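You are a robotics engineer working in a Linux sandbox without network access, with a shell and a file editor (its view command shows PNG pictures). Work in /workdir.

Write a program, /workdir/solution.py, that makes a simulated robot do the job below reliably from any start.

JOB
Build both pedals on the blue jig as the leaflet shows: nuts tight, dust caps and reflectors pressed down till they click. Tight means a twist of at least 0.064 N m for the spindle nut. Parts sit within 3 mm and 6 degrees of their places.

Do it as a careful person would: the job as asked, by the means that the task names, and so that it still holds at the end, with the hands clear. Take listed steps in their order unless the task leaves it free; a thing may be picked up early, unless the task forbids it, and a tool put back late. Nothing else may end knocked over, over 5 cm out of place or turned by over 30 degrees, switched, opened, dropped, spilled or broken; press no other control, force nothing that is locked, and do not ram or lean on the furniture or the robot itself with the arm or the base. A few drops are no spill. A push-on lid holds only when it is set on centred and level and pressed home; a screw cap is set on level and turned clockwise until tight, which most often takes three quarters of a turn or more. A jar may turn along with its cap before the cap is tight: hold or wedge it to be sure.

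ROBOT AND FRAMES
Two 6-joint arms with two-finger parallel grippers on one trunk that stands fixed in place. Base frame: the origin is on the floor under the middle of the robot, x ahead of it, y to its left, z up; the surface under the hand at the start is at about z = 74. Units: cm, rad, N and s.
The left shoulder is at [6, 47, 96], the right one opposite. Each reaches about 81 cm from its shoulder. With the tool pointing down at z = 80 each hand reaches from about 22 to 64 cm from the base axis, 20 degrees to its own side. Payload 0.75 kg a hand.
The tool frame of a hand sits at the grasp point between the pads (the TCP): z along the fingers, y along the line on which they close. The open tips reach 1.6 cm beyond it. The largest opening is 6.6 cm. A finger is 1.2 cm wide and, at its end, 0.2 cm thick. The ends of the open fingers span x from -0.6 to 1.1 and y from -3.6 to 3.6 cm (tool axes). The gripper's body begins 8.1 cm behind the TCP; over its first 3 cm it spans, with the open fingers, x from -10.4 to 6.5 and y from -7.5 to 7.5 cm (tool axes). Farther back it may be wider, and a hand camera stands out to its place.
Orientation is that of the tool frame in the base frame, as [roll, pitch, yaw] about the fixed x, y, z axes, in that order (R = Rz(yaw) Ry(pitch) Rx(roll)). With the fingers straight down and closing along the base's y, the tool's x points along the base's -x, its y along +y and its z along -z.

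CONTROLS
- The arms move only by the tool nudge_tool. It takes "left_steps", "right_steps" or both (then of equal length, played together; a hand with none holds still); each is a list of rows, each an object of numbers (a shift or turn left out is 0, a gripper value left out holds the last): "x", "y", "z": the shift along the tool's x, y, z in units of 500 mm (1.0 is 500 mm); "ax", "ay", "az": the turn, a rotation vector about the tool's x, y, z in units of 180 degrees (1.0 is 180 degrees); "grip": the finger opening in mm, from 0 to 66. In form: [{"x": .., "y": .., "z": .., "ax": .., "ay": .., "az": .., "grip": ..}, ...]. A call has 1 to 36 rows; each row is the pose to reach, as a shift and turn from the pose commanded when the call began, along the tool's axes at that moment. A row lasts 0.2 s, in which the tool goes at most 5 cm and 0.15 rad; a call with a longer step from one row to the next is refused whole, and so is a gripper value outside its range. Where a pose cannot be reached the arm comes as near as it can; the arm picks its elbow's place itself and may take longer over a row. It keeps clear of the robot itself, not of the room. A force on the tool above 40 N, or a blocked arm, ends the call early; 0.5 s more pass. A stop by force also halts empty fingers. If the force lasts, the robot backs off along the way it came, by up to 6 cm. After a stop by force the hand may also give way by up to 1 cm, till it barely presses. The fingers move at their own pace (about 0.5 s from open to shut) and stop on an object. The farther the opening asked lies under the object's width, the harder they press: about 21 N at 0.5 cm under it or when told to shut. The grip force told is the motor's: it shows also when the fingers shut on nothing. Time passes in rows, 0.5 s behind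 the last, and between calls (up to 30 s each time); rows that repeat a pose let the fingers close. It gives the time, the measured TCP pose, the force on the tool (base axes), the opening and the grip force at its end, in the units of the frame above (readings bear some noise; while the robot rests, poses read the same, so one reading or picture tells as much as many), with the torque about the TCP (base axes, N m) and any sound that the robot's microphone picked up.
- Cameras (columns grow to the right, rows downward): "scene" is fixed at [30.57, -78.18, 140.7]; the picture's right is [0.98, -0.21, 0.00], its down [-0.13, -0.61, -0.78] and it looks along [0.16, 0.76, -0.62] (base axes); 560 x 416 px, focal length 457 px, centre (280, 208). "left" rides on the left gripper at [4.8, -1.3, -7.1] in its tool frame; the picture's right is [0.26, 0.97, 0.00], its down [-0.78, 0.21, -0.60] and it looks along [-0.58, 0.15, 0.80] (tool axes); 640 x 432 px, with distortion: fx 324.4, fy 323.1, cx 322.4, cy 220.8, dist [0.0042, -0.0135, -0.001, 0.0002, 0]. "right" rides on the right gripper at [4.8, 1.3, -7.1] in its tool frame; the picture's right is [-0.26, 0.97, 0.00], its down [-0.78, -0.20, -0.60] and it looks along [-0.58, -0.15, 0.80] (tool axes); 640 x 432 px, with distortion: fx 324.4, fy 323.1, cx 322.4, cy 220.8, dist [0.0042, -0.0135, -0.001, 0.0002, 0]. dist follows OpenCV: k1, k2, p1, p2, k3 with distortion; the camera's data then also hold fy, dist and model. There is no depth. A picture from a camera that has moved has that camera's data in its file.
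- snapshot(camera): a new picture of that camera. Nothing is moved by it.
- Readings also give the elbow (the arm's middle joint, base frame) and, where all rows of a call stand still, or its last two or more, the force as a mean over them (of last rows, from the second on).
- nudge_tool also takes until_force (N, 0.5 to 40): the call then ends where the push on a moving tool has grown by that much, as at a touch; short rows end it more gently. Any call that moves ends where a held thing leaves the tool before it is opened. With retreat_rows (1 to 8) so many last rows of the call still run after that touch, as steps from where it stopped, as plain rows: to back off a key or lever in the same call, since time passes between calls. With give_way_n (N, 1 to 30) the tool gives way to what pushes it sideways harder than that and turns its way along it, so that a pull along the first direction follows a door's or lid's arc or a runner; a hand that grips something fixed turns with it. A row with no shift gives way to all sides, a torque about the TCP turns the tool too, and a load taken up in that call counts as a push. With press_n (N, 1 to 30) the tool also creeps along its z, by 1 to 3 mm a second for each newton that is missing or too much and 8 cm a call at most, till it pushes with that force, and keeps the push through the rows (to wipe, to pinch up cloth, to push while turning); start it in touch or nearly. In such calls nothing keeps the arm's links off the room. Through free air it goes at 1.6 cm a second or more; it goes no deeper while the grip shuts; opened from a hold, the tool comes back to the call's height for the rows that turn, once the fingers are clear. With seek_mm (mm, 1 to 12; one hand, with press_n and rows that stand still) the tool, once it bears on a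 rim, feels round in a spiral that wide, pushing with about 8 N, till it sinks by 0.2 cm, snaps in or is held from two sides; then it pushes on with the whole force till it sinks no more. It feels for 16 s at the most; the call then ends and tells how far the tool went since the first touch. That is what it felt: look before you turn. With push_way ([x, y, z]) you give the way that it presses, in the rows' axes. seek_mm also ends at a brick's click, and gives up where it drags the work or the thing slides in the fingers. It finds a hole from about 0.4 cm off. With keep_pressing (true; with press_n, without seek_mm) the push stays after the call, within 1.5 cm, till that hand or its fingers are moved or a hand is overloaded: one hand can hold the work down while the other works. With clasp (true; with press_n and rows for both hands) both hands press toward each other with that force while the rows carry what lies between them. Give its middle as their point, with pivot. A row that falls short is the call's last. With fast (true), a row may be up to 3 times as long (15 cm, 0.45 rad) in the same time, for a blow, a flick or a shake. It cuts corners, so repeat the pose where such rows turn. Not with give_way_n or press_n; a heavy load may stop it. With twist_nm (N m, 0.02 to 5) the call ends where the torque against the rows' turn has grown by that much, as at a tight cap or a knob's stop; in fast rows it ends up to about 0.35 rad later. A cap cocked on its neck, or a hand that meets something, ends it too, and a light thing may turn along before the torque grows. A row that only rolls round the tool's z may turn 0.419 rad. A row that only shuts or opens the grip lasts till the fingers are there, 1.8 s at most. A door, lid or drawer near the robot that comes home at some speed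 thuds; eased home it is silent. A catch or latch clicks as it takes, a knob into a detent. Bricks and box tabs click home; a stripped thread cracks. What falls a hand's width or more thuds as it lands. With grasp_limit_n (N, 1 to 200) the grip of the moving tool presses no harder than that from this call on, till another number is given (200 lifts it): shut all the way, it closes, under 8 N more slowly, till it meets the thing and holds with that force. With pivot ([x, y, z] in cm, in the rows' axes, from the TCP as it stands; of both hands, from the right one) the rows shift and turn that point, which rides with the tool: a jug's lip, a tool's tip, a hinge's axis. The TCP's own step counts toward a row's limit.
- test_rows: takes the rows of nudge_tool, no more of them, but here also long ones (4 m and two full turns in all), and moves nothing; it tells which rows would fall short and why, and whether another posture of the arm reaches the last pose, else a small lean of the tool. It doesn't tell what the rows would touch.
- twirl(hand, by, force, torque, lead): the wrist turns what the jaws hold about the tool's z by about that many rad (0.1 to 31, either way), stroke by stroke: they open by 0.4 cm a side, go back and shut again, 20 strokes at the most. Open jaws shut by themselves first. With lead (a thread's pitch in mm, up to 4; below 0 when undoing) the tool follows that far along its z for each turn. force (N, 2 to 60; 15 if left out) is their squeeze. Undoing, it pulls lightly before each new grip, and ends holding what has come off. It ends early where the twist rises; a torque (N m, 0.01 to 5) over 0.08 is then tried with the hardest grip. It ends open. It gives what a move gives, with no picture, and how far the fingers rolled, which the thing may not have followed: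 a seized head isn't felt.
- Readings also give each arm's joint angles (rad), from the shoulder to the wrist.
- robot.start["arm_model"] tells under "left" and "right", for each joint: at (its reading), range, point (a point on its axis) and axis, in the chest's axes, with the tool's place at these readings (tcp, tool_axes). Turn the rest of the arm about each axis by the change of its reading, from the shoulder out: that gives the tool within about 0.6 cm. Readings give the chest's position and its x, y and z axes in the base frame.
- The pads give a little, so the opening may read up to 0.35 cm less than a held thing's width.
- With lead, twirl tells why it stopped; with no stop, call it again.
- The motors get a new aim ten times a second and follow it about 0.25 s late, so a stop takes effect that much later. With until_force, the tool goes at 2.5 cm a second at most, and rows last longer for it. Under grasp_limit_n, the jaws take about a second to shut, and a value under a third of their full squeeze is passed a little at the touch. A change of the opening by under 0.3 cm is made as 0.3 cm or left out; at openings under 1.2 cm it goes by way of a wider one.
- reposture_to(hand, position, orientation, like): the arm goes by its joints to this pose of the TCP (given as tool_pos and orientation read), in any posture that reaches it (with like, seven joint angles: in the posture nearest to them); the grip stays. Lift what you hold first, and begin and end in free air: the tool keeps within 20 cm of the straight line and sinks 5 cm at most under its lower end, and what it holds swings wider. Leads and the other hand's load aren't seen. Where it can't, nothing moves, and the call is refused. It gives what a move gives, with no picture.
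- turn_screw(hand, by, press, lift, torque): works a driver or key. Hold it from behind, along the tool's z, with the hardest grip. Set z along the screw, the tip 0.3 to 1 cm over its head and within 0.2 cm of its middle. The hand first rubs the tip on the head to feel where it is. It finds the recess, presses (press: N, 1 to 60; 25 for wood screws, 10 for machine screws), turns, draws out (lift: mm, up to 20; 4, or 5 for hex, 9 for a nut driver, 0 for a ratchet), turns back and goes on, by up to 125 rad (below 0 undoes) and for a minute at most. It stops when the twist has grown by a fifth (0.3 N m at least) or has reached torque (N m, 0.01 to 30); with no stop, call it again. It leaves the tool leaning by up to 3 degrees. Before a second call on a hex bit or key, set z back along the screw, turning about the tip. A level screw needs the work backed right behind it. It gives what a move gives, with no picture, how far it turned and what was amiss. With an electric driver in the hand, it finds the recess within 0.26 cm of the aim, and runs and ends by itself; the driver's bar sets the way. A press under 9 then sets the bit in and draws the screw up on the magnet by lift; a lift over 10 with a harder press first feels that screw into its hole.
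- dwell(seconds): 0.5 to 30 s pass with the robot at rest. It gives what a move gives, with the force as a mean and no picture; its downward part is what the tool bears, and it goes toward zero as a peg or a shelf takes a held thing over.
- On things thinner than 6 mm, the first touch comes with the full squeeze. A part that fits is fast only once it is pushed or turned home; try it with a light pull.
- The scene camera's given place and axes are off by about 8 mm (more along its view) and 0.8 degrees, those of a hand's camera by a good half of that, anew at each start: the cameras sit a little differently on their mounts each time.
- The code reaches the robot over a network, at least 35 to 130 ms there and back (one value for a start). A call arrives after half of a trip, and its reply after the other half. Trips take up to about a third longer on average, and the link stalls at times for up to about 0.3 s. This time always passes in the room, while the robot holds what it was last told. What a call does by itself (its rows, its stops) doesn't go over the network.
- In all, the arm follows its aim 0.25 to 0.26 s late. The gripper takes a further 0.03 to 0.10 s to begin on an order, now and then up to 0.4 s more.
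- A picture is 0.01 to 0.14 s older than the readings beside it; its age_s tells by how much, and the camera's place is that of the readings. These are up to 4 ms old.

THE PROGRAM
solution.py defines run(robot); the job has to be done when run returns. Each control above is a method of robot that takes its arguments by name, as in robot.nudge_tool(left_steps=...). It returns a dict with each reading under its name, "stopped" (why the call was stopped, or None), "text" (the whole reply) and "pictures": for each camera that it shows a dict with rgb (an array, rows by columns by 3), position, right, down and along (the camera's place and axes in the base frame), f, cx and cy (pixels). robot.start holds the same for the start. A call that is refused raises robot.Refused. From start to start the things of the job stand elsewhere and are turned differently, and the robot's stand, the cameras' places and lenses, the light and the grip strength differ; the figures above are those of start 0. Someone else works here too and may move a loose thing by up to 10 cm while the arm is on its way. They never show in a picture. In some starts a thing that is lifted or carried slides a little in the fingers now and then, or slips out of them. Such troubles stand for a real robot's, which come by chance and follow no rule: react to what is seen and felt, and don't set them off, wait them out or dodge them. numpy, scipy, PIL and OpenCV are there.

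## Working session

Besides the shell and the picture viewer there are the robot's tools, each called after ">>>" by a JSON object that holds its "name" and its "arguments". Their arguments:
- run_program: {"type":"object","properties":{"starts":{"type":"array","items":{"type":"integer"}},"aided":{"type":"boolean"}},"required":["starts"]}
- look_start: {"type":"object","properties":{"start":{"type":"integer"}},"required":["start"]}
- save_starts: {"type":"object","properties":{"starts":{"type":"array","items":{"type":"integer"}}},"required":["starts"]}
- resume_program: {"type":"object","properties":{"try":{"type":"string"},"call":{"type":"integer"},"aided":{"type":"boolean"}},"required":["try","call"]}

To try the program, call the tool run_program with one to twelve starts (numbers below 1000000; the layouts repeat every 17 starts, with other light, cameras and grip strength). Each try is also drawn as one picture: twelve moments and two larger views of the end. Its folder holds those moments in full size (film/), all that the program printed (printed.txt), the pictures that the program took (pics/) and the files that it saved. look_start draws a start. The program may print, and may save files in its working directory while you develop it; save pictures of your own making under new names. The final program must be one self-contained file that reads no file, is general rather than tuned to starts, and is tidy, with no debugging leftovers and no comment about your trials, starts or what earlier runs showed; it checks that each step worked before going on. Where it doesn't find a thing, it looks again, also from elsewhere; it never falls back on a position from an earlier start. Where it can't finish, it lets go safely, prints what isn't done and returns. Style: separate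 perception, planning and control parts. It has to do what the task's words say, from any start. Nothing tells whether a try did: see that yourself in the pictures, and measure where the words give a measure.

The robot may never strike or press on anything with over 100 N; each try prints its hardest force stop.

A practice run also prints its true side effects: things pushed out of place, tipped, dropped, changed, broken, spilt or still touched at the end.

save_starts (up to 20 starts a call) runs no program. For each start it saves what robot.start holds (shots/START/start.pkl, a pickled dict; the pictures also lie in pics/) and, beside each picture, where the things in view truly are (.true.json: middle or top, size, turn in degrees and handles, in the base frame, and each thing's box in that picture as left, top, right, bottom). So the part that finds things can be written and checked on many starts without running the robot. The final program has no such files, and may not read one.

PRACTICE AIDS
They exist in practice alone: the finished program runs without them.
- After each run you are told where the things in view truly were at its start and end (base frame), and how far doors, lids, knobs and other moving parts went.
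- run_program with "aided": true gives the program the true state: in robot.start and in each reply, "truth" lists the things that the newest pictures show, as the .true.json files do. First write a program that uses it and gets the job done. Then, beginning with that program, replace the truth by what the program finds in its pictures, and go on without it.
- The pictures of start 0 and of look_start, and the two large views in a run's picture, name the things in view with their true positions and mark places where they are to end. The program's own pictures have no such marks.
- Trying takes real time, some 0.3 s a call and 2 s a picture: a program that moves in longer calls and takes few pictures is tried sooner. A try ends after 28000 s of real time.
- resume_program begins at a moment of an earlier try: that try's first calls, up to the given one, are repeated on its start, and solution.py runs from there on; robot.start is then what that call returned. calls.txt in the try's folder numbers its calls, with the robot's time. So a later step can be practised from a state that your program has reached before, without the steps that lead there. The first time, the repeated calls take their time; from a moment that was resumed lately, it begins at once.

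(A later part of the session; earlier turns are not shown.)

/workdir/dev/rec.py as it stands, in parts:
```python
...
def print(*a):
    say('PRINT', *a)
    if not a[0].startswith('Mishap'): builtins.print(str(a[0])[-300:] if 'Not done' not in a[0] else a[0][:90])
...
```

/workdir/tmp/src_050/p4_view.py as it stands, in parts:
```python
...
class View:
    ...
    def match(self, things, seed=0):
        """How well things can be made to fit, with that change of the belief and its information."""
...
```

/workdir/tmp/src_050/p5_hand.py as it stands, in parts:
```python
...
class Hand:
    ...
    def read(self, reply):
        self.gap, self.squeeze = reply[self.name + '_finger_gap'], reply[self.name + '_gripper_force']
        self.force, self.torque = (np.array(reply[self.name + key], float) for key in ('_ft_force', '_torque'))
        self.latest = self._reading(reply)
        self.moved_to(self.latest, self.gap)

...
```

View /workdir/tmp/a.png

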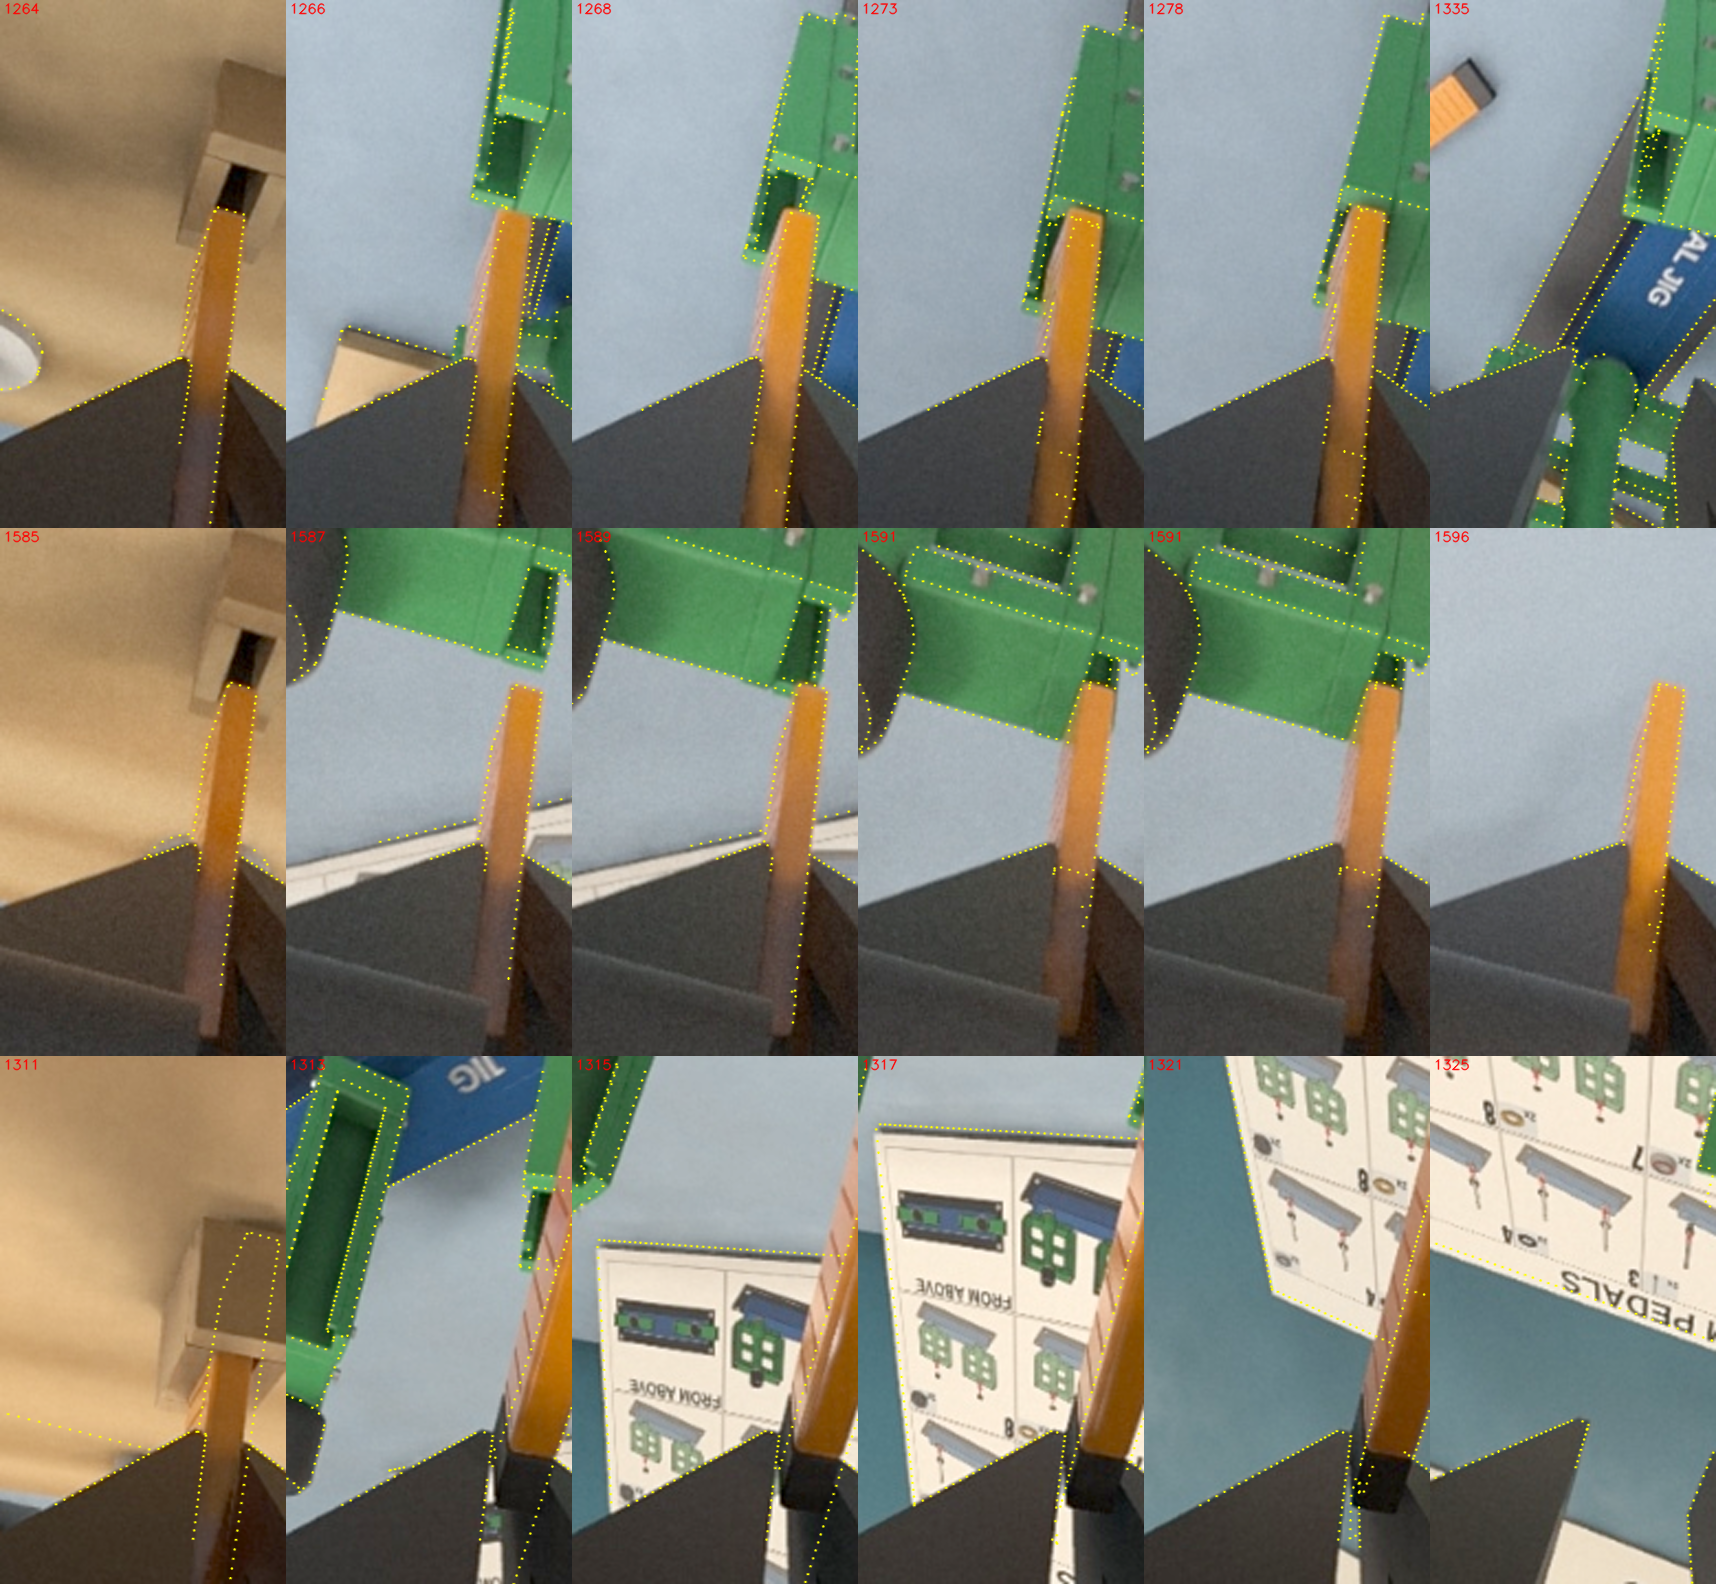

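```bash
cd /workdir; cat src/p5_hand.py | sed -n 60,140p; sed -n 1,260p src/p6_scene.py
```

```text
        self.rows = base.belief.add(self, np.array([0.8, 0.8, 0.8, 2.0, 1.5, 4.0]) * DEG)

    def correct(self, delta):
        self.offsets = self.offsets + delta

    def placed(self, delta):
        above, jacobian = self.parent.placed(delta)
        tool, points, lines = self.kinematics.forward(self.reading + self.offsets + delta[self.rows])
        lines = lines @ above[:3, :3].T
        jacobian[:, self.rows] = np.vstack([np.cross(apply(above, points), lines).T, lines.T])
        return above @ tool, jacobian

    @property
    def pose(self):
        return self.parent.pose @ self.kinematics.forward(self.reading + self.offsets)[0]


def camera_pose(picture):
    axes = np.column_stack([picture['right'], picture['down'], picture['along']])
    return pose(picture['position'], Rotation.from_matrix(axes).as_matrix())


class Hand:
    """The true tool, fingers and camera of one arm, as the readings and the pictures tell them."""

    SLACK = spread(0.05, 0.12)

    def __init__(self, belief, name, start):
        self.name, self.side = name, 1 if name == 'left' else -1
        self.kinematics = Kinematics(self.side)
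        self.shoulder = np.array(start['arm_model'][name]['point'][1]) + start['chest position']
        self.links = Links(Frame(belief, None, pose(self.shoulder), spread(0.4, 0.4)), self.kinematics)
        self.flange = Frame(belief, self.links, pose(), spread(0.1, 0.2))
        self.tool = Frame(belief, self.flange, pose(), self.SLACK)
        self.mount = inverse(self._reading(start)) @ camera_pose(start['pictures'][name])
        self.camera = Frame(belief, self.tool, self.mount, spread(0.4, 0.4))
        self.fingers = [Thing(belief, 'finger', finger_shape(s), self.tool, pose(), spread(0, 0)) for s in (-1, 1)]
        self.read_pose = self.latest = self._reading(start)
        self.gap, self.squeeze, self.force, self.torque = 0.0, 0.0, np.zeros(3), np.zeros(3)
        self.read(start)

    def _reading(self, reply):
        return pose(reply[self.name + '_tool_pos'], Rotation.from_euler('xyz', reply[self.name + '_orientation']).as_matrix())

    def read(self, reply):
        self.gap, self.squeeze = reply[self.name + '_finger_gap'], reply[self.name + '_gripper_force']
        self.force, self.torque = (np.array(reply[self.name + key], float) for key in ('_ft_force', '_torque'))
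        self.latest = self._reading(reply)
        self.moved_to(self.latest, self.gap)

    def moved_to(self, reading, gap):
        """Takes a new reading; what the last pictures told about the slack fades with the way gone."""
        for finger, s in zip(self.fingers, (-1, 1)):
            finger.reset(self.tool, pose(EY * s * gap / 2), spread([0, 0.02, 0], 0))
        way = np.linalg.norm(reading[:3, 3] - self.read_pose[:3, 3]) / 25 + 0.002
        way += np.linalg.norm(turn_vector(reading[:3, :3] @ self.read_pose[:3, :3].T))
        keep, tool = math.exp(-way), self.tool
        tool.local = pose(keep * tool.local[:3, 3], turn(keep * turn_vector(tool.local[:3, :3])))
        tool.belief.cov[tool.rows] *= keep
        tool.belief.cov[:, tool.rows] *= keep
        tool.loosen(self.SLACK * math.sqrt(1 - keep ** 2))
        self.read_pose = reading
        self.links.reading = self.kinematics.solve(shifted(reading, -self.shoulder))

    @property
    def joints(self):
        return self.links.reading

    def joints_for(self, tool):
        """The readings at which the true tool has a pose."""
        local = inverse(self.links.parent.pose) @ tool @ inverse(self.flange.local @ self.tool.local)
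        return self.kinematics.solve(local) - self.links.offsets

    def tool_at(self, joints):
        local = self.kinematics.forward(joints + self.links.offsets)[0]
        return self.links.parent.pose @ local @ self.flange.local @ self.tool.local

    def reaches(self, tool):
        return self.kinematics.allows(self.joints_for(tool))


# ======================================================================================
# Perception: finding the things
# ======================================================================================

PALETTE = ('table', 'wood', 'jig', 'green', 'orange', 'black', 'white')
TELLTALE = {'body': 'green', 'cap': 'black', 'seal': 'black', 'reflector': 'orange'}
HEADED = ('spindle', 'body', 'cap', 'reflector')
BACKDROPS = {'table': 0.05, 'wood': 0.12, 'jig': 0.25, 'plate': 0.14}
TABLE_AREA = np.array([[22.0, -60.0], [92.0, 60.0]])
CELL = 0.4
FARTHEST = 74.0
SPINS = tuple(spread(0.003, [0.03, 0.03, degrees]) for degrees in (1.5, 6, 14))
SHOVES = (spread([0.5, 0.5, 0], [0, 0, 2]), spread([1.5, 1.5, 0], [0, 0, 6]))
LEVEL, LEANING = spread([0.4, 0.4, 0.04], [1, 1, 8]), spread(0.4, 8)

# A pose that a loose part may have, with its agreement with the views and the doubt about it.
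Guess = collections.namedtuple('Guess', 'agreement pose doubt')


class Mishap(Exception):
    """A step went wrong; the text says how."""


def grown(mask, pixels):
    return cv2.dilate(mask.astype(np.uint8), np.ones((2 * pixels + 1,) * 2, np.uint8)) > 0


def table_grid(height):
    return np.stack(np.meshgrid(*(np.arange(low, high, CELL) for low, high in TABLE_AREA.T), [float(height)], indexing='ij'), -1)[:, :, 0]


def on_table(points):
    return np.all((points[..., :2] > TABLE_AREA[0]) & (points[..., :2] < TABLE_AREA[1]), axis=-1)


class HandView(View):
    """A picture by a hand's camera, with the colour class of each pixel and what the fingers leave free."""

    def __init__(self, picture, hand, things):
        super().__init__(picture, hand.camera, things + hand.fingers)
        self.hand, self.reading, self.gap = hand, camera_pose(picture) @ inverse(hand.mount), hand.gap
        self.recall()
        self.fit(hand.fingers)

    def recall(self, things=None):
        """Puts the hand back, in the belief, to where it took this picture, and takes up things found since."""
        self.hand.moved_to(self.reading, self.gap)
        if things is not None:
            self.things = things + self.hand.fingers
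        return self

    def free(self):
        covered = sum(self.silhouette(finger.shape.solids, finger.pose) for finger in self.hand.fingers)
        return ~grown(covered, 8)

    def classes(self):
        """Each pixel's place in the palette; the table tells the light's colour."""
        smooth = cv2.GaussianBlur(self.features, (0, 0), 0.8)
        table = self.free & (np.abs(smooth - NOMINAL[COLOUR_ID['table']]) < [0.45, 0.12, 0.17]).all(2)
        if table.mean() > 0.03:
            smooth -= (np.median(smooth[table], axis=0) - NOMINAL[COLOUR_ID['table']]) * [1, 0.6, 0.6]
        errors = [np.square(smooth - NOMINAL[COLOUR_ID[name]]) @ np.float32([0.3, 1, 1]) for name in PALETTE]
        return np.argmin(errors, axis=0).astype(np.uint8)

    def coloured(self, name):
        return self.free & (self.classes == PALETTE.index(name))

    def _backdrop(self):
        """The colour of the bare top that each pixel should show, or -1 where a known thing is in the way."""
        expected = np.where(on_table(self.on_level(np.indices(self.size).T, TABLE)), COLOUR_ID['table'], -1)
        solids = [(thing, k, thing.pose) for thing in self.things for k in range(len(thing.shape.solids))]
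        for thing, k, place in sorted(solids, key=lambda one: apply(one[2], one[0].shape.solids[one[1]])[:, 2].max()):
            solid = thing.shape.solids[k]
            expected[self.silhouette([solid], place) > 0] = -1
            if (thing.name, k) in (('tray', 0), ('jig', 0), ('jig', 1)):
                expected[self.silhouette([solid[solid[:, 2] == solid[:, 2].max()]], place) > 0] = thing.shape.colours[k]
        return expected

    def evidence(self, kind):
        """Per pixel, from 1 where a part of a kind seems to show to -1 where a bare top does; 0 where that can't be told.
        A part with no colour of its own shows by differing from the top around it by more than that top varies."""
        expected, smooth = self._backdrop(), cv2.GaussianBlur(self.features, (0, 0), 1.0)
        result = np.zeros(expected.shape, np.float32)
        for name, variation in BACKDROPS.items():
            area = self.free & ~grown(expected != COLOUR_ID[name], 3)
            if kind in TELLTALE:
                result[area] = (2.0 * self.coloured(TELLTALE[kind])[area] - 1) * ((name, TELLTALE[kind]) != ('plate', 'black'))
            elif area.any():
                filled = np.where(area[..., None], self.rgb, np.median(self.rgb[area], axis=0).astype(np.uint8))
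                change = (smooth - colour_features(cv2.medianBlur(filled, 51)))[area]
                change[:, 0] *= np.where(change[:, 0] > 0, 0.7, 0.3)
                result[area] = np.clip(2 * np.linalg.norm(change, axis=1) / variation - 2, -0.6, 1)
        return cv2.GaussianBlur(result, (0, 0), 1.0)

    def washer_offset(self, top, nut):
        """How far a washer lies beside the point where its top belongs, by the brass that shows around the nut."""
        span = np.arange(-1.5, 1.51, 0.04)
        offsets = np.stack(np.meshgrid(span, span, [0.0], indexing='ij'), -1)[:, :, 0]
        votes = 2.0 * (self.coloured('wood') | self.coloured('orange')) - 1
        votes[grown(self.silhouette(nut.shape.solids, nut.pose), 1)] = 0
        radii = np.linalg.norm(offsets, axis=2)
        votes = cv2.remap(votes, self.pixels(top + offsets).astype(np.float32), None, cv2.INTER_LINEAR)
        scores = cv2.filter2D(votes, -1, 1.0 * (radii < WASHER_RADIUS), borderType=cv2.BORDER_CONSTANT) - 20 * radii
        return offsets[np.unravel_index(np.argmax(scores), scores.shape)]

    def shading_errors(self, spindle, rolls):
        """How badly each roll of a spindle explains the light across its shoulder: even on the flats, smooth elsewhere."""
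        eye, across = apply(inverse(spindle.pose), self.camera.position), np.linspace(-0.93, 0.93, 60)
        angles = math.atan2(eye[1], eye[0]) + np.arcsin(across)
        points = np.array([[SHOULDER_RADIUS * rz(angle)[:, 0] + z * EZ for angle in angles] for z in np.linspace(1.4, 1.75, 12)])
        pixels = self.pixels(apply(spindle.pose, points)).astype(np.float32)
        light, errors = cv2.remap(self.features, pixels, None, cv2.INTER_LINEAR).mean(0), []
        for roll in rolls:
            flats = [np.clip(0.5 + (np.cos(angles - roll) * end - math.cos(HALF_FLAT)) / 0.05, 0, 1) for end in (1, -1)]
            terms = np.column_stack([*flats, np.vander(across, 5) * (1 - sum(flats))[:, None]])
            errors.append(np.sum((light - terms @ np.linalg.lstsq(terms, light, rcond=1e-4)[0]) ** 2))
        return np.log(np.array(errors) + 1e-4)


class Hunt:
    """Searches the evidence of some views for the poses of a part that agree with it best."""

    def __init__(self, scene, part, views):
        self.shape, self.ways, self.rng = part.shape, RESTS[part.name] + LANDINGS[part.name], np.random.default_rng(0)
        self.maps = [(view, view.recall(scene.things).camera.pose, view.evidence(part.name)) for view in views]
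        self.points = self.rng.permutation(part.shape.surface(part.shape.radius / 8)[len(part.shape.points):])[:70] - part.shape.middle
        self.faces = 2 / np.ptp(part.shape.points, axis=0) / np.sum(1 / np.ptp(part.shape.points, axis=0))
        self.grid = table_grid(0)
        self.grid[..., 2] = scene.level_at(self.grid.reshape(-1, 3)).reshape(self.grid.shape[:2])

    def _levels(self, points):
        cells = np.clip(np.round((points[..., :2] - TABLE_AREA[0]) / CELL), 0, np.subtract(self.grid.shape[:2], 1)).astype(int)
        return self.grid[cells[..., 0], cells[..., 1], 2]

    def _evidence(self, points):
        """For each view that may show some rows of points, its place and its evidence at them."""
        middle = points.mean((0, 1))
        for view, camera, evidence in self.maps:
            if np.ptp(points[..., 1]) > 60 or view.inside(view.project(apply(inverse(camera), middle)), -120):
                pixels = view.project(apply(inverse(camera), points)).astype(np.float32)
                yield camera[:3, 3], cv2.remap(evidence, pixels, None, cv2.INTER_LINEAR)

    def agreement(self, middles, axes):
        """How much evidence each of many poses covers, less a toll for sinking into a top or hovering over it."""
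        points = middles[:, None] + self.points @ axes.transpose(0, 2, 1)
        heights = np.sort(points[..., 2] - self._levels(points), axis=1)
        toll = np.maximum(-heights[:, 2] - 0.1, 0) * 0.3 + np.maximum(heights[:, 0] - 0.2, 0) * 0.06
        return sum(evidence.mean(1) * (np.abs(np.einsum('ij,ijk->ik', unit(middles - eye), axes)) @ self.faces)
                   for eye, evidence in self._evidence(points)) - toll

    def _seeds(self, near, within):
        """The points on or over the tops where the views agree most that something is."""
        layers = np.array([self.grid + share * self.shape.radius * EZ for share in (0.1, 0.4, 1)])
        values = np.array([cv2.blur(sum(evidence for _, evidence in self._evidence(layer)), (2, 2)) for layer in layers])
        values[:, (np.linalg.norm((self.grid - near)[..., :2], axis=2) > within) | (self.grid[..., 0] > FARTHEST)] = 0
        for _ in range(8):
            best = np.unravel_index(np.argmax(values), values.shape)
            if values[best] < 0.25:
                return
            yield layers[best]
            values[np.linalg.norm((layers - layers[best])[..., :2], axis=3) < max(self.shape.radius * 0.7, 2)] = 0

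    def _evolve(self, middles, axes, level):
        """Improves poses by ever smaller random changes, on their level or in all ways, and gives the best."""
        for size in (1, 1, 0.7, 0.5, 0.35, 0.25, 0.15):
            scores = self.agreement(middles, axes)
            best = np.argsort(-scores)[:10][np.arange(240) % 10]
            shifts, turns = self.rng.normal(size=(2, 240, 3)) * size * (np.arange(240) >= 10)[:, None]
            shifts, turns = (shifts * [1, 1, 0], turns * EZ) if level else (shifts, turns)
            middles = middles[best] + shifts * (0.3 + 0.1 * self.shape.radius)
            axes = Rotation.from_rotvec(turns * 0.25).as_matrix() @ axes[best]
        return Guess(scores.max(), pose(middles[0] - axes[0] @ self.shape.middle, axes[0]), LEVEL if level else LEANING)

    def guesses(self, near, within):
        """The poses near a point that agree best, the best first."""
        found = []
        for seed, way in itertools.product(self._seeds(near, within), self.ways):
            axes = Rotation.from_rotvec(np.outer(self.rng.uniform(0, 2 * math.pi, 600), EZ)).as_matrix() @ way
            middles = seed - np.einsum('ijk,ik->ij', axes, self.rng.choice(self.points, 600))
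            middles[:, 2] = self._levels(middles) + apply(resting(self.shape, way, 0 * EZ), self.shape.middle)[2]
            found.append(self._evolve(middles, axes, True))
            if self._levels(middles).max() > TABLE or self._levels(seed + 2 * self.shape.radius * unit(middles - seed)).max() > TABLE:
                found.append(self._evolve(middles, axes, False))
        return sorted((guess for guess in found if guess.agreement > 0.1), key=lambda guess: -guess.agreement)

    def leads(self, near, within):
        """The best poses at a few separate spots."""
        leads = []
        for guess in self.guesses(near, within):
            if all(np.linalg.norm(apply(guess.pose - lead, self.shape.middle)[:2]) > self.shape.radius + 2 for lead in leads):
                leads.append(guess.pose)
        return leads[:3]


def best_patch(views, colour, level, patch, rim, yaws, allowed=lambda places: True):
    """The pose on the table at which a patch of a colour, with other colours in a rim round it, fits the views best.
    Patch and rim are rectangles given by two corners."""
    grid = table_grid(level)
    votes, seen = np.zeros(grid.shape[:2]), np.zeros(grid.shape[:2])
    for view in views:
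        pixels = view.recall().pixels(grid).astype(np.float32)
        visible, coloured = (cv2.remap(mask.astype(np.uint8), pixels, None, cv2.INTER_NEAREST)
                             for mask in (view.free, view.coloured(colour)))
        votes, seen = votes + 2.0 * coloured - visible, seen + visible
    span = np.arange(-62, 63) * CELL
    best = (-np.inf, None)
    for yaw in yaws:
        local = np.stack(np.meshgrid(span, span, indexing='ij'), -1) @ rz(yaw)[:2, :2]
        inner, outer = (np.all((local > corners[0]) & (local < corners[1]), axis=2) for corners in (patch, rim))
        score = cv2.filter2D(votes / (seen + 0.5), -1, 2.0 * inner - outer, borderType=cv2.BORDER_CONSTANT)
        place = np.unravel_index(np.argmax(np.where(allowed(grid), score, -np.inf)), score.shape)
        best = max(best, (score[place] / outer.sum(), pose(grid[place], rz(yaw))), key=lambda pair: pair[0])
    return best


class Part(Thing):
    """A part of a pedal. Its state is 'lost', 'free', 'held' or 'built'; a held one has a holder and a grasp.
    Most have a home on a tray. Failures are the tool's poses at which it could not be taken."""

    def __init__(self, belief, kind):
        super().__init__(belief, kind, SHAPES[kind], None, pose(), spread(0, 0))
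        self.state, self.holder, self.grasp = 'lost', None, None
        self.tray, self.home, self.failures = None, None, []

    @property
    def centre(self):
        return apply(self.pose, self.shape.middle)

    @property
    def top(self):
        return apply(self.pose, self.shape.points[:, 2].max() * EZ)

    def lose(self):
        self.attach(None)
        self.state, self.holder = 'lost', None


class Pedal:
    """One socket of the jig. A spindle rocks in it under a push, so all that is built rides on a frame that may sway."""

    def __init__(self, jig, side):
        self.side, self.body = side, None
        self.seat = Frame(jig.belief, jig, pose((0, side * SOCKET_Y, SOCKET_FLOOR)), spread(0.03, [0.4, 0.4, 0]))
        self.sway = Frame(jig.belief, self.seat, pose(), spread(0, 0))

    def rock(self, degrees, rise=0.0):
        """Expects the spindle upright and seated, give or take an angle and a height."""
        self.sway.reset(self.seat, pose(), spread([degrees / 60, degrees / 60, degrees / 30 + rise], [degrees, degrees, 0]))

    @property
    def yaw(self):
        """The body's turn against the jig's own axes; in line with the jig it is a quarter turn."""
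        return math.atan2(self.body.local[1, 0], self.body.local[0, 0])


class Scene:
    """The hands, the fixed things and the parts, as far as they are known."""
```

```bash
cd /workdir; sed -n 260,427p src/p6_scene.py; cat src/p8_arm.py
```

```text
    def __init__(self, robot):
        self.robot, self.belief = robot, Belief()
        self.hands = [Hand(self.belief, name, robot.start) for name in ('left', 'right')]
        self.jig = Thing(self.belief, 'jig', jig_shape(), None, pose(), spread(0, 0))
        self.leaflet = Thing(self.belief, 'leaflet', leaflet_shape(), None, pose(), spread(0, 0))
        self.trays = {side: Thing(self.belief, 'tray', tray_shape(side), None, pose(), spread(0, 0)) for side in (1, -1)}
        self.kits = {side: [Part(self.belief, name.strip(' 12')) for name in (*TRAY_PLACES, 'body', 'cap')] for side in (1, -1)}
        self.parts = self.kits[1] + self.kits[-1]
        self.pedals = {side: Pedal(self.jig, side) for side in (1, -1)}
        self.fixed = []

    @property
    def floor(self):
        """The height over which only known things stand."""
        return TABLE if self.fixed else TABLE + 16

    @property
    def things(self):
        return self.fixed + [part for part in self.parts if part.state != 'lost']

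    def view(self, hand):
        return HandView(self.robot.snapshot(camera=hand.name)['pictures'][hand.name], hand, self.things)

    @contextlib.contextmanager
    def recalling(self):
        """Lets older views be used, and afterwards puts the hands back where they are."""
        yield
        for hand in self.hands:
            hand.moved_to(hand.latest, hand.gap)

    @contextlib.contextmanager
    def imagining(self, moves):
        """Lets parts stand elsewhere for a while; each move is a part, a parent frame and a pose in it."""
        before = [(part, part.parent, part.local) for part, _, _ in moves]
        for part, parent, local in moves:
            part.parent, part.local = parent, local
        try:
            yield
        finally:
            for part, parent, local in before:
                part.parent, part.local = parent, local

    def group(self, base):
        """A fixed thing with the parts that stand in it."""
        def root(frame):
            return root(frame.parent) if frame.parent else frame
        return [thing for thing in self.things if root(thing) is base]

    def anchor(self, view, skip=()):
        """Fits the jig and the trays with what they hold, which also tells where the hand is. A tray may have been shoved."""
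        supports = []
        for base in (self.jig, *self.trays.values()):
            supports.append((view.fit([thing for thing in self.group(base) if thing not in skip]), view.count))
            if base is not self.jig and supports[-1][0] < 0.25 and view.count > 150:
                view.track(base, SHOVES, pose(apply(base.pose, base.shape.middle)), 0.65)
        return sum(support * count for support, count in supports) / (sum(count for _, count in supports) + 1)

    def lay_out(self, views):
        """Finds the jig, the trays with their parts and the leaflet in views from above; tells whether it did."""
        rough = spread([1.0, 1.0, 0.01], [0.01, 0.01, 3])
        score, place = best_patch(views, 'jig', TABLE + JIG_TOP, ((-1.8, -9.2), (1.8, 9.2)), ((-4, -12), (4, 12)),
                                  np.arange(-88, 90, 4) * DEG)
        self.jig.reset(None, shifted(place, -JIG_TOP * EZ), rough)
        for side, tray in self.trays.items():
            found, place = best_patch(views, 'wood', TABLE + TRAY_HEIGHT, ((-11.5, -12.5), (11.5, 12.5)), ((-14, -15), (14, 15)),
                                      np.arange(-45, 46, 3) * DEG, lambda at: side * (at[..., 1] - self.jig.position[1]) > 5)
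            tray.reset(None, place @ pose(-tray.shape.centres[0] * [1, 1, 0]), rough)
            score = min(score, found)
            for part, at in zip(self.kits[side], TRAY_PLACES.values()):
                yaw = {'nut': 30, 'reflector': 90}.get(part.name, 0) * DEG
                part.reset(tray, pose(np.multiply(at, [1, side, 1]), rz(yaw)), spread([0.06, 0.06, 0.02], [0.5, 0.5, 2]))
                part.state, part.tray, part.home = 'free', tray, part.local
        if score < 0.15:
            return False
        self.fixed = [self.jig, *self.trays.values()]
        views = sorted(views, key=lambda view: -np.sum(view.coloured('wood')) - 4 * np.sum(view.coloured('jig')))
        supports = [self.anchor(view.recall(self.things)) for view in views]
        _, place = best_patch(views, 'white', TABLE, ((0, -21), (5, 21)), ((-3, -23), (5, 23)), np.arange(-30, 31, 3) * DEG,
                              lambda at: at[..., 0] > self.jig.position[0] + 5)
        self.leaflet.reset(None, place, rough)
        self.fixed.append(self.leaflet)
        for view in views:
            view.recall(self.things).fit([self.leaflet])
        return np.median(supports) > 0.5

    def level_at(self, points):
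        """The height of the table, tray or jig under each point."""
        levels = np.full(len(points), TABLE)
        for thing, solid in ((self.trays[1], 0), (self.trays[-1], 0), (self.jig, 0), (self.jig, 1)):
            corners, local = thing.shape.solids[solid], apply(inverse(thing.pose), points)
            over = np.all((local > corners.min(0))[:, :2] & (local < corners.max(0))[:, :2], axis=1)
            levels[over] = thing.position[2] + corners[:, 2].max()
        return levels

    def _fit_guess(self, part, guess, views):
        """Fits a guess to the views that show most of it; gives the mean support and how like the part it looks."""
        part.reset(None, guess.pose, guess.doubt)
        areas = [np.sum(view.recall().silhouette(part.shape.solids, guess.pose) & view.free) for view in views]
        fits = [(view.recall(self.things + [part]).fit([part], 0.3), view.count, view.likeness(part, self.belief.zero()))
                for view in (views[k] for k in np.argsort(areas)[::-1][:3] if areas[k] > 0.15 * max(areas))]
        supports, counts, likenesses = np.reshape(fits, (-1, 3)).T
        return np.array([supports, likenesses]) @ counts / max(counts.sum(), 1) * (counts.sum() >= 14)

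    def spot(self, part, views, near=np.zeros(3), within=np.inf):
        """Looks for a loose part as it lay last, in its holder and among what the views leave unexplained.
        Tells whether it was found. A part that is alike at both ends is taken to face up, or else toward the robot."""
        def merit(guess):
            with self.belief.trying():
                support, likeness = self._fit_guess(part, guess, views)
                agreement = hunt.agreement(part.centre[None], part.pose[None, :3, :3])[0]
            return (support + 0.6 * likeness + 0.6 * agreement / scale - 0.08 * (guess.doubt is LEANING)) * (support > 0.5)

        last, part.state = part.pose, 'lost'
        hunt = Hunt(self, part, views)
        guesses = hunt.guesses(near, within)
        scale = max([0.5] + [guess.agreement for guess in guesses])
        guesses = [guess for guess in guesses[:7] if guess.agreement > 0.4 * scale]
        if on_table(last[:3, 3]) and last[2, 3] < TABLE + 6:
            guesses.append(Guess(0, last, LEVEL))
        guesses += [guess._replace(pose=flipped(part.shape, guess.pose)) for guess in guesses if part.name in HEADED]
        if part.tray and np.linalg.norm(((home := part.tray.pose @ part.home)[:3, 3] - near)[:2]) < within:
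            guesses.append(Guess(0, home, LEVEL))
        merits = [merit(guess) for guess in guesses]
        if max(merits, default=0) <= 0:
            return False
        self._fit_guess(part, guesses[np.argmax(merits)], views)
        if part.name not in HEADED and part.axis @ (EZ - EX / 2) < 0:
            part.local = part.local @ pose(2 * part.shape.middle, INVERTED)
        if part.name == 'spindle':
            self.find_flats(part, views)
        part.state = 'free'
        return True

    @staticmethod
    def find_flats(spindle, views):
        """Rolls a spindle about its axis to where some views show its flats."""
        rolls = np.arange(-90, 90, 2) * DEG
        errors = sum(view.recall().shading_errors(spindle, rolls) for view in views)
        spindle.local = spindle.local @ pose(axes=rz(rolls[np.argmin(errors + 0.01 * np.abs(rolls))]))

    @staticmethod
    def confirms(view, part):
        """Whether a view shows a part where it is thought to be, by its edges and its colours.
        The collar under a seal has the same edges and mirrors dark things, so a seal has to show more clearly."""
        return view.fit([part]) * view.presence(part) > (0.6 if part.name == 'seal' else 0.22)

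    def follow_spin(self, view, body):
        """Fits a body that may have turned on its spindle. If it has turned far, the green in the view tells how far."""
        def overlap(by):
            covered = (view.silhouette(body.shape.solids, body.pose @ pose(axes=rz(by))) > 0) & clear
            return 2 * np.sum(covered & view.coloured('green')) - np.sum(covered)

        if view.track(body, SPINS, body.pose, 0.55) < 0.55:
            before, clear = body.local, view.free.copy()
            for other in self.things:
                if other.name == 'body' and other is not body:
                    clear &= view.silhouette(other.shape.solids, other.pose) == 0
            body.local = before @ pose(axes=rz(max(np.arange(-90, 90, 5) * DEG, key=overlap)))
            if view.track(body, SPINS[1:], body.pose, 0.55) < 0.55:
                body.local = before

    def check_loose(self, view, skip):
        """Gives up the places of loose parts that should show in a view and don't: they have been moved."""
        for part in self.parts:
            if part.state == 'free' and part.parent is None and part is not skip and part.name in TELLTALE:
                if view.fit([part]) < 0.3 and view.count > 45:
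                    part.lose()
# ======================================================================================
# Control: moving one soft arm
# ======================================================================================

class Arm:
    """Moves a hand. Every joint trails its command by its sag and friction, so the command leads it by that much."""

    STIFFNESS = np.array([60.0, 260.0, 285.0, 77.0, 120.0, 10.0])

    def __init__(self, robot, hand):
        self.robot, self.hand, self.kinematics = robot, hand, hand.kinematics
        self.command = hand.read_pose
        self.heading = np.zeros(6)
        self.learned = {-1: np.zeros(6), 1: np.zeros(6)}
        self.reply, self.clicks = {}, 0

    def _band(self, q, heading):
        """The lead at which each joint starts to move in its heading; for a heading of 0, its sag."""
        _, points, lines = self.kinematics.forward(q)
        centres = np.array([points[2] / 2, (points[2] + points[3]) / 2, points[3] + 8 * self.kinematics.sign * lines[5]])
        shoulder = np.sum(np.cross(centres, -EZ) @ lines[1]) * 0.088
        elbow = np.sum(np.cross(centres[1:] - points[2], -EZ) @ lines[2]) * 0.088
        sag = np.array([0, -2.4 - 2.25 * shoulder, -1.6 * elbow, 0, -3.5, 0]) / 1000
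        friction = np.array([3, 6.5 + abs(shoulder), 6, 0.5, 0.7, 1]) / 1000
        ahead, back = (1 + heading) / 2, (1 - heading) / 2
        return sag + heading * friction + ahead * self.learned[1] + back * self.learned[-1]

    def _send(self, commands, grip, options):
        """Plays joint commands as rows; tells whether the call ran to its end."""
        poses = [self.command]
        for q in commands:
            last, target = poses[-1], shifted(self.kinematics.forward(q)[0], self.hand.shoulder)
            count = max(1, math.ceil(steps_between(last, target, 4.8, 0.145)))
            poses += [blend(last, target, (k + 1) / count) for k in range(count)]
        for first in range(1, len(poses), 36):
            rows = []
            for target in poses[first:first + 36]:
                local = inverse(self.command) @ target
                values = np.concatenate([local[:3, 3] / 50, turn_vector(local[:3, :3]) / math.pi])
                rows.append(dict(zip(('x', 'y', 'z', 'ax', 'ay', 'az'), map(float, values))))
                if grip is not None:
                    rows[-1]['grip'] = float(np.clip(10 * grip, 0, 66))
            self._take(self.robot.nudge_tool(**{self.hand.name + '_steps': rows}, **options), target)
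            if self.reply['stopped'] or any('out of reach' in key for key in self.reply):
                self._take_up_command()
                return False
        return True

    def _take(self, reply, command):
        self.reply, self.command = reply, command
        self.clicks += any(word in str(reply.get('heard')) for word in ('snap', 'click'))
        self.hand.read(reply)

    def _take_up_command(self):
        """After a call that ended early the command is unknown, so it is set anew where the arm stands."""
        self.heading, self.command = np.zeros(6), self.hand.latest
        q = self.hand.joints + self._band(self.hand.joints, self.heading)
        target = shifted(self.kinematics.forward(q)[0], self.hand.shoulder)
        with contextlib.suppress(self.robot.Refused):
            self._take(self.robot.reposture_to(
                hand=self.hand.name, position=target[:3, 3].tolist(), like=np.insert(q, 2, 0.0).tolist(),
                orientation=Rotation.from_matrix(target[:3, :3]).as_euler('xyz').tolist()), target)

    def follow(self, path, grip=None, rest=1, free=True, **options):
        """Takes the joints through a path of readings; in free air it learns from where they end."""
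        start = previous = self.hand.joints
        commands = []
        for q in path:
            self.heading = np.where(np.abs(q - previous) > 2e-4, np.sign(q - previous), self.heading)
            commands.append(q + self._band(q, self.heading))
            previous = q
        done = self._send(commands + commands[-1:] * rest, grip, options)
        if done and free:
            miss = np.clip(previous - self.hand.joints, -0.01, 0.01) * ((self.hand.joints - start) * self.heading > 0.01)
            for way in (-1, 1):
                self.learned[way] += np.where(self.heading == way, miss * [0.1, 0.3, 0.1, 0.03, 0.05, 0.03], 0)
        return done

    @property
    def commanded(self):
        return self.kinematics.solve(shifted(self.command, -self.hand.shoulder))

    def move(self, target, step=2.5, **options):
        return self.follow(straight(self.hand, self.hand.tool.pose, target, step), **options)

    def grip(self, opening, rows=1, **options):
        """Opens or shuts the fingers while the arm keeps its command."""
        return self._send([self.commanded] * rows, opening, options)

    def wait(self):
        self._take(self.robot.dwell(seconds=0.5), self.command)

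    def edge(self, point, across, down=0.0):
        """One small step of a point of the tool, on top of the command. Waist and wrist take it across,
        since they have little friction; the whole arm takes it down."""
        q, command = self.hand.joints, self.commanded
        jacobian, shares = self.kinematics.jacobian(q, point), np.array([1, 0, 0.15, 0.4, 1, 0])
        columns = jacobian[:2] * shares
        step = columns.T @ np.linalg.solve(columns @ columns.T + np.eye(2), across) * shares
        if down:
            sink = np.linalg.solve(jacobian.T @ jacobian + 0.002 * np.eye(6), -down * jacobian[2])
            self.heading = np.sign(sink)
            slack = (self._band(q, self.heading) - (command - q))[1] * self.heading[1]
            step += sink + np.eye(6)[1] * max(slack - 0.004, 0) * self.heading[1]
        return self._send([command + step], None, {})

    def push(self, tool, point, way, forces):
        """With the tool about at a pose, pushes a point of it one way with each of some forces in turn."""
        q = self.hand.joints_for(tool)
        torques = way @ self.kinematics.jacobian(q, point)[:3] / 100
        self.heading = np.sign(torques)
        return self._send([q + self._band(q, self.heading) + torques * force / self.STIFFNESS for force in forces], None, {})
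```

```bash
cd /workdir; cat > dev/lf.py <<'EOF'
"""tray support in the look after each lift"""
import sys, glob, re, collections
rows = collections.defaultdict(list)
for run in sorted(sum((glob.glob(f'/workdir/runs/{a}_start*') for a in sys.argv[1:]), [])):
    L = open(run + '/log.txt').read().splitlines(); st = 0
    for l in L:
        m = re.match(r'#(\d+) (.*)', l)
        if not m: continue
        t = m[2]
        if t.startswith('PICK'): st = 1
        elif st == 1 and t.startswith('  look'): pre = re.findall(r'tray (\S+)/(\d+)', t)
        elif st == 1 and t.startswith('  grip 0'): st = 2
        elif st == 2 and t.startswith('  track'): kind = t.split()[1]; sup = re.search(r'(\S+)/', t)[1]
        elif st == 2 and t.startswith('  look'):
            st = 0; tr = re.findall(r'tray (\S+)/(\d+)', t)
            if tr and kind not in ('body', 'cap'):
                s, n = max(tr, key=lambda x: int(x[1])); rows[kind].append((float(s), int(n), run[-12:], m[1], sup, max(pre, key=lambda x: int(x[1])) if pre else None))
for k, v in rows.items():
    v.sort(key=lambda r: r[0]); print(k, len(v), 'min n', min(r[1] for r in v)); [print('   ', r) for r in v[:4]]
EOF
python dev/lf.py 049 050; awk '{n=substr($1,2)+0} n>=1301 && n<=1313' runs/050_start161/log.txt | cut -c1-120;  awk '{n=substr($1,2)+0} n>=1209 && n<=1221' runs/050_start154/log.txt | cut -c1-120; cat dev/gf.py | head -20
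```

```text
spindle 48 min n 76
    (0.74, 112, '049_start144', '44', '0.92', ('0.92', '193'))
    (0.76, 120, '050_start161', '45', '0.89', ('0.98', '181'))
    (0.85, 90, '050_start163', '46', '0.89', ('0.89', '207'))
    (0.87, 76, '049_start146', '47', '0.90', ('0.98', '165'))
seal 49 min n 86
    (0.77, 250, '049_start147', '179', '0.76', ('0.91', '182'))
    (0.78, 262, '050_start162', '326', '0.78', ('0.95', '199'))
    (0.79, 247, '050_start164', '191', '0.76', ('0.92', '190'))
    (0.8, 342, '049_start143', '198', '0.76', ('0.97', '240'))
inner 48 min n 82
    (0.87, 198, '049_start143', '249', '0.84', ('0.89', '264'))
    (0.87, 221, '049_start145', '309', '0.78', ('0.91', '314'))
    (0.88, 200, '049_start153', '242', '0.75', ('0.93', '349'))
    (0.89, 488, '049_start148', '279', '0.78', ('0.95', '382'))
outer 48 min n 210
    (0.78, 278, '049_start149', '440', '0.96', ('0.93', '172'))
    (0.79, 351, '050_start161', '442', '0.93', ('0.88', '236'))
    (0.79, 328, '050_start164', '471', '0.93', ('0.91', '193'))
    (0.8, 216, '050_start158', '497', '0.96', ('0.73', '134'))
washer 48 min n 86
    (0.82, 269, '049_start153', '457', '0.88', ('0.87', '208'))
    (0.83, 263, '050_start155', '556', '0.88', ('0.93', '223'))
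    (0.85, 316, '049_start147', '563', '0.80', ('0.95', '266'))
    (0.86, 142, '049_start146', '597', '0.89', ('0.94', '150'))
nut 47 min n 64
    (0.96, 64, '049_start144', '989', '0.92', ('0.96', '77'))
    (0.96, 80, '049_start146', '632', '0.89', ('0.96', '82'))
    (0.96, 82, '049_start147', '623', '0.76', ('0.97', '89'))
    (0.96, 68, '049_start147', '960', '0.95', ('0.96', '76'))
reflector 94 min n 30
    (0.48, 383, '050_start161', '1311', '0.44', ('0.94', '297'))
    (0.78, 286, '050_start154', '1333', '0.77', ('0.95', '189'))
    (0.79, 206, '050_start157', '1287', '0.60', ('0.96', '167'))
    (0.79, 256, '050_start160', '1585', '0.71', ('0.97', '156'))
#1301   look left tray 0.94/297
#1301   track reflector 0.60/158 reflector free [41.9 28.2 78.5] tilt 1 yaw 94
#1307   settled [ 0.48 -1.08 -0.08] F [ 4.5 -1.8 -2. ]
#1308   grip 0 gap 0.4 N 29.6 Fz 0.2 tz -0.07
#1311   track reflector 0.44/78 (array([ 2.24, -0.01,  3.74]), array([ 111.11, -102.34,  -36.96]))
#1311   look left tray 0.48/383
#1311 plan 1.1 left final pt [0.  0.  3.2] skew 0 way 0 az -172 lean 37 at [41.9 27.8 81.6] -> az -49 lean 37 at [50.  -
#1311 INSERT left
#1313   track reflector 0.53/82 (array([3.37, 0.38, 2.45]), array([ 93.49, -90.8 , -43.45]))
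#1313   track body 0.79/418 body built [53.5 -2.1 82.2] tilt 0 yaw -125
#1313   look left jig 0.88/572 tray 0.94/231
#1210   look left tray 0.96/406
#1210   track reflector 0.72/112 reflector free [55.8 38.5 78.5] tilt 1 yaw 112
#1212   settled [-0.11 -0.39  1.74] F [-2.8  1.4  1.7]
#1213   look left tray 0.95/371
#1213   track reflector 0.73/84 reflector free [55.8 38.5 78.5] tilt 1 yaw 112
#1215   settled [-0.69 -0.24  0.14] F [-3.6  2.2  0.8]
#1216   grip 0 gap 0.39 N 32.7 Fz 2.1 tz -0.1
#1220   grip 1.6 gap 1.58 N 0.1 Fz -0.3 tz -0.01
#1220 MISHAP the reflector jams in its holder
#1221 PRINT Mishap: the reflector jams in its holder.
#1221 == BUILD the left pedal's reflector t=1859 cpu=466
#1221 plan 3.1 left final pt [0.  0.  3.2] skew 0 way 0 az 15 lean 48 at [55.5 38.3 79.7] -> az -8 lean 48 at [54.4 12.5
#1221 INSPECT left
import pickle,glob,numpy as np,sys
def load(f):
    calls=[]
    with open(f,'rb') as h:
        try:
            while True: calls.append(pickle.load(h))
        except EOFError: pass
    return calls
if __name__=='__main__':
  for f in sorted(glob.glob(f'/workdir/runs/{sys.argv[1]}_start*/calls.pkl')):
    calls=load(f); out=[]; last=None
    for n,name,a,r in calls:
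        for s in ('left','right'):
            rows=a.get(s+'_steps')
            if rows and len(rows)==2 and rows[0].get('grip')==0 and 'grasp_limit_n' in a:
                out.append('%.0f'%np.linalg.norm(last[s+'_ft_force'])+'/%.0f'%np.linalg.norm(r[s+'_ft_force']))
        if 'left_ft_force' in r: last=r
    print(f.split('/')[3][-3:],' '.join(out))
```

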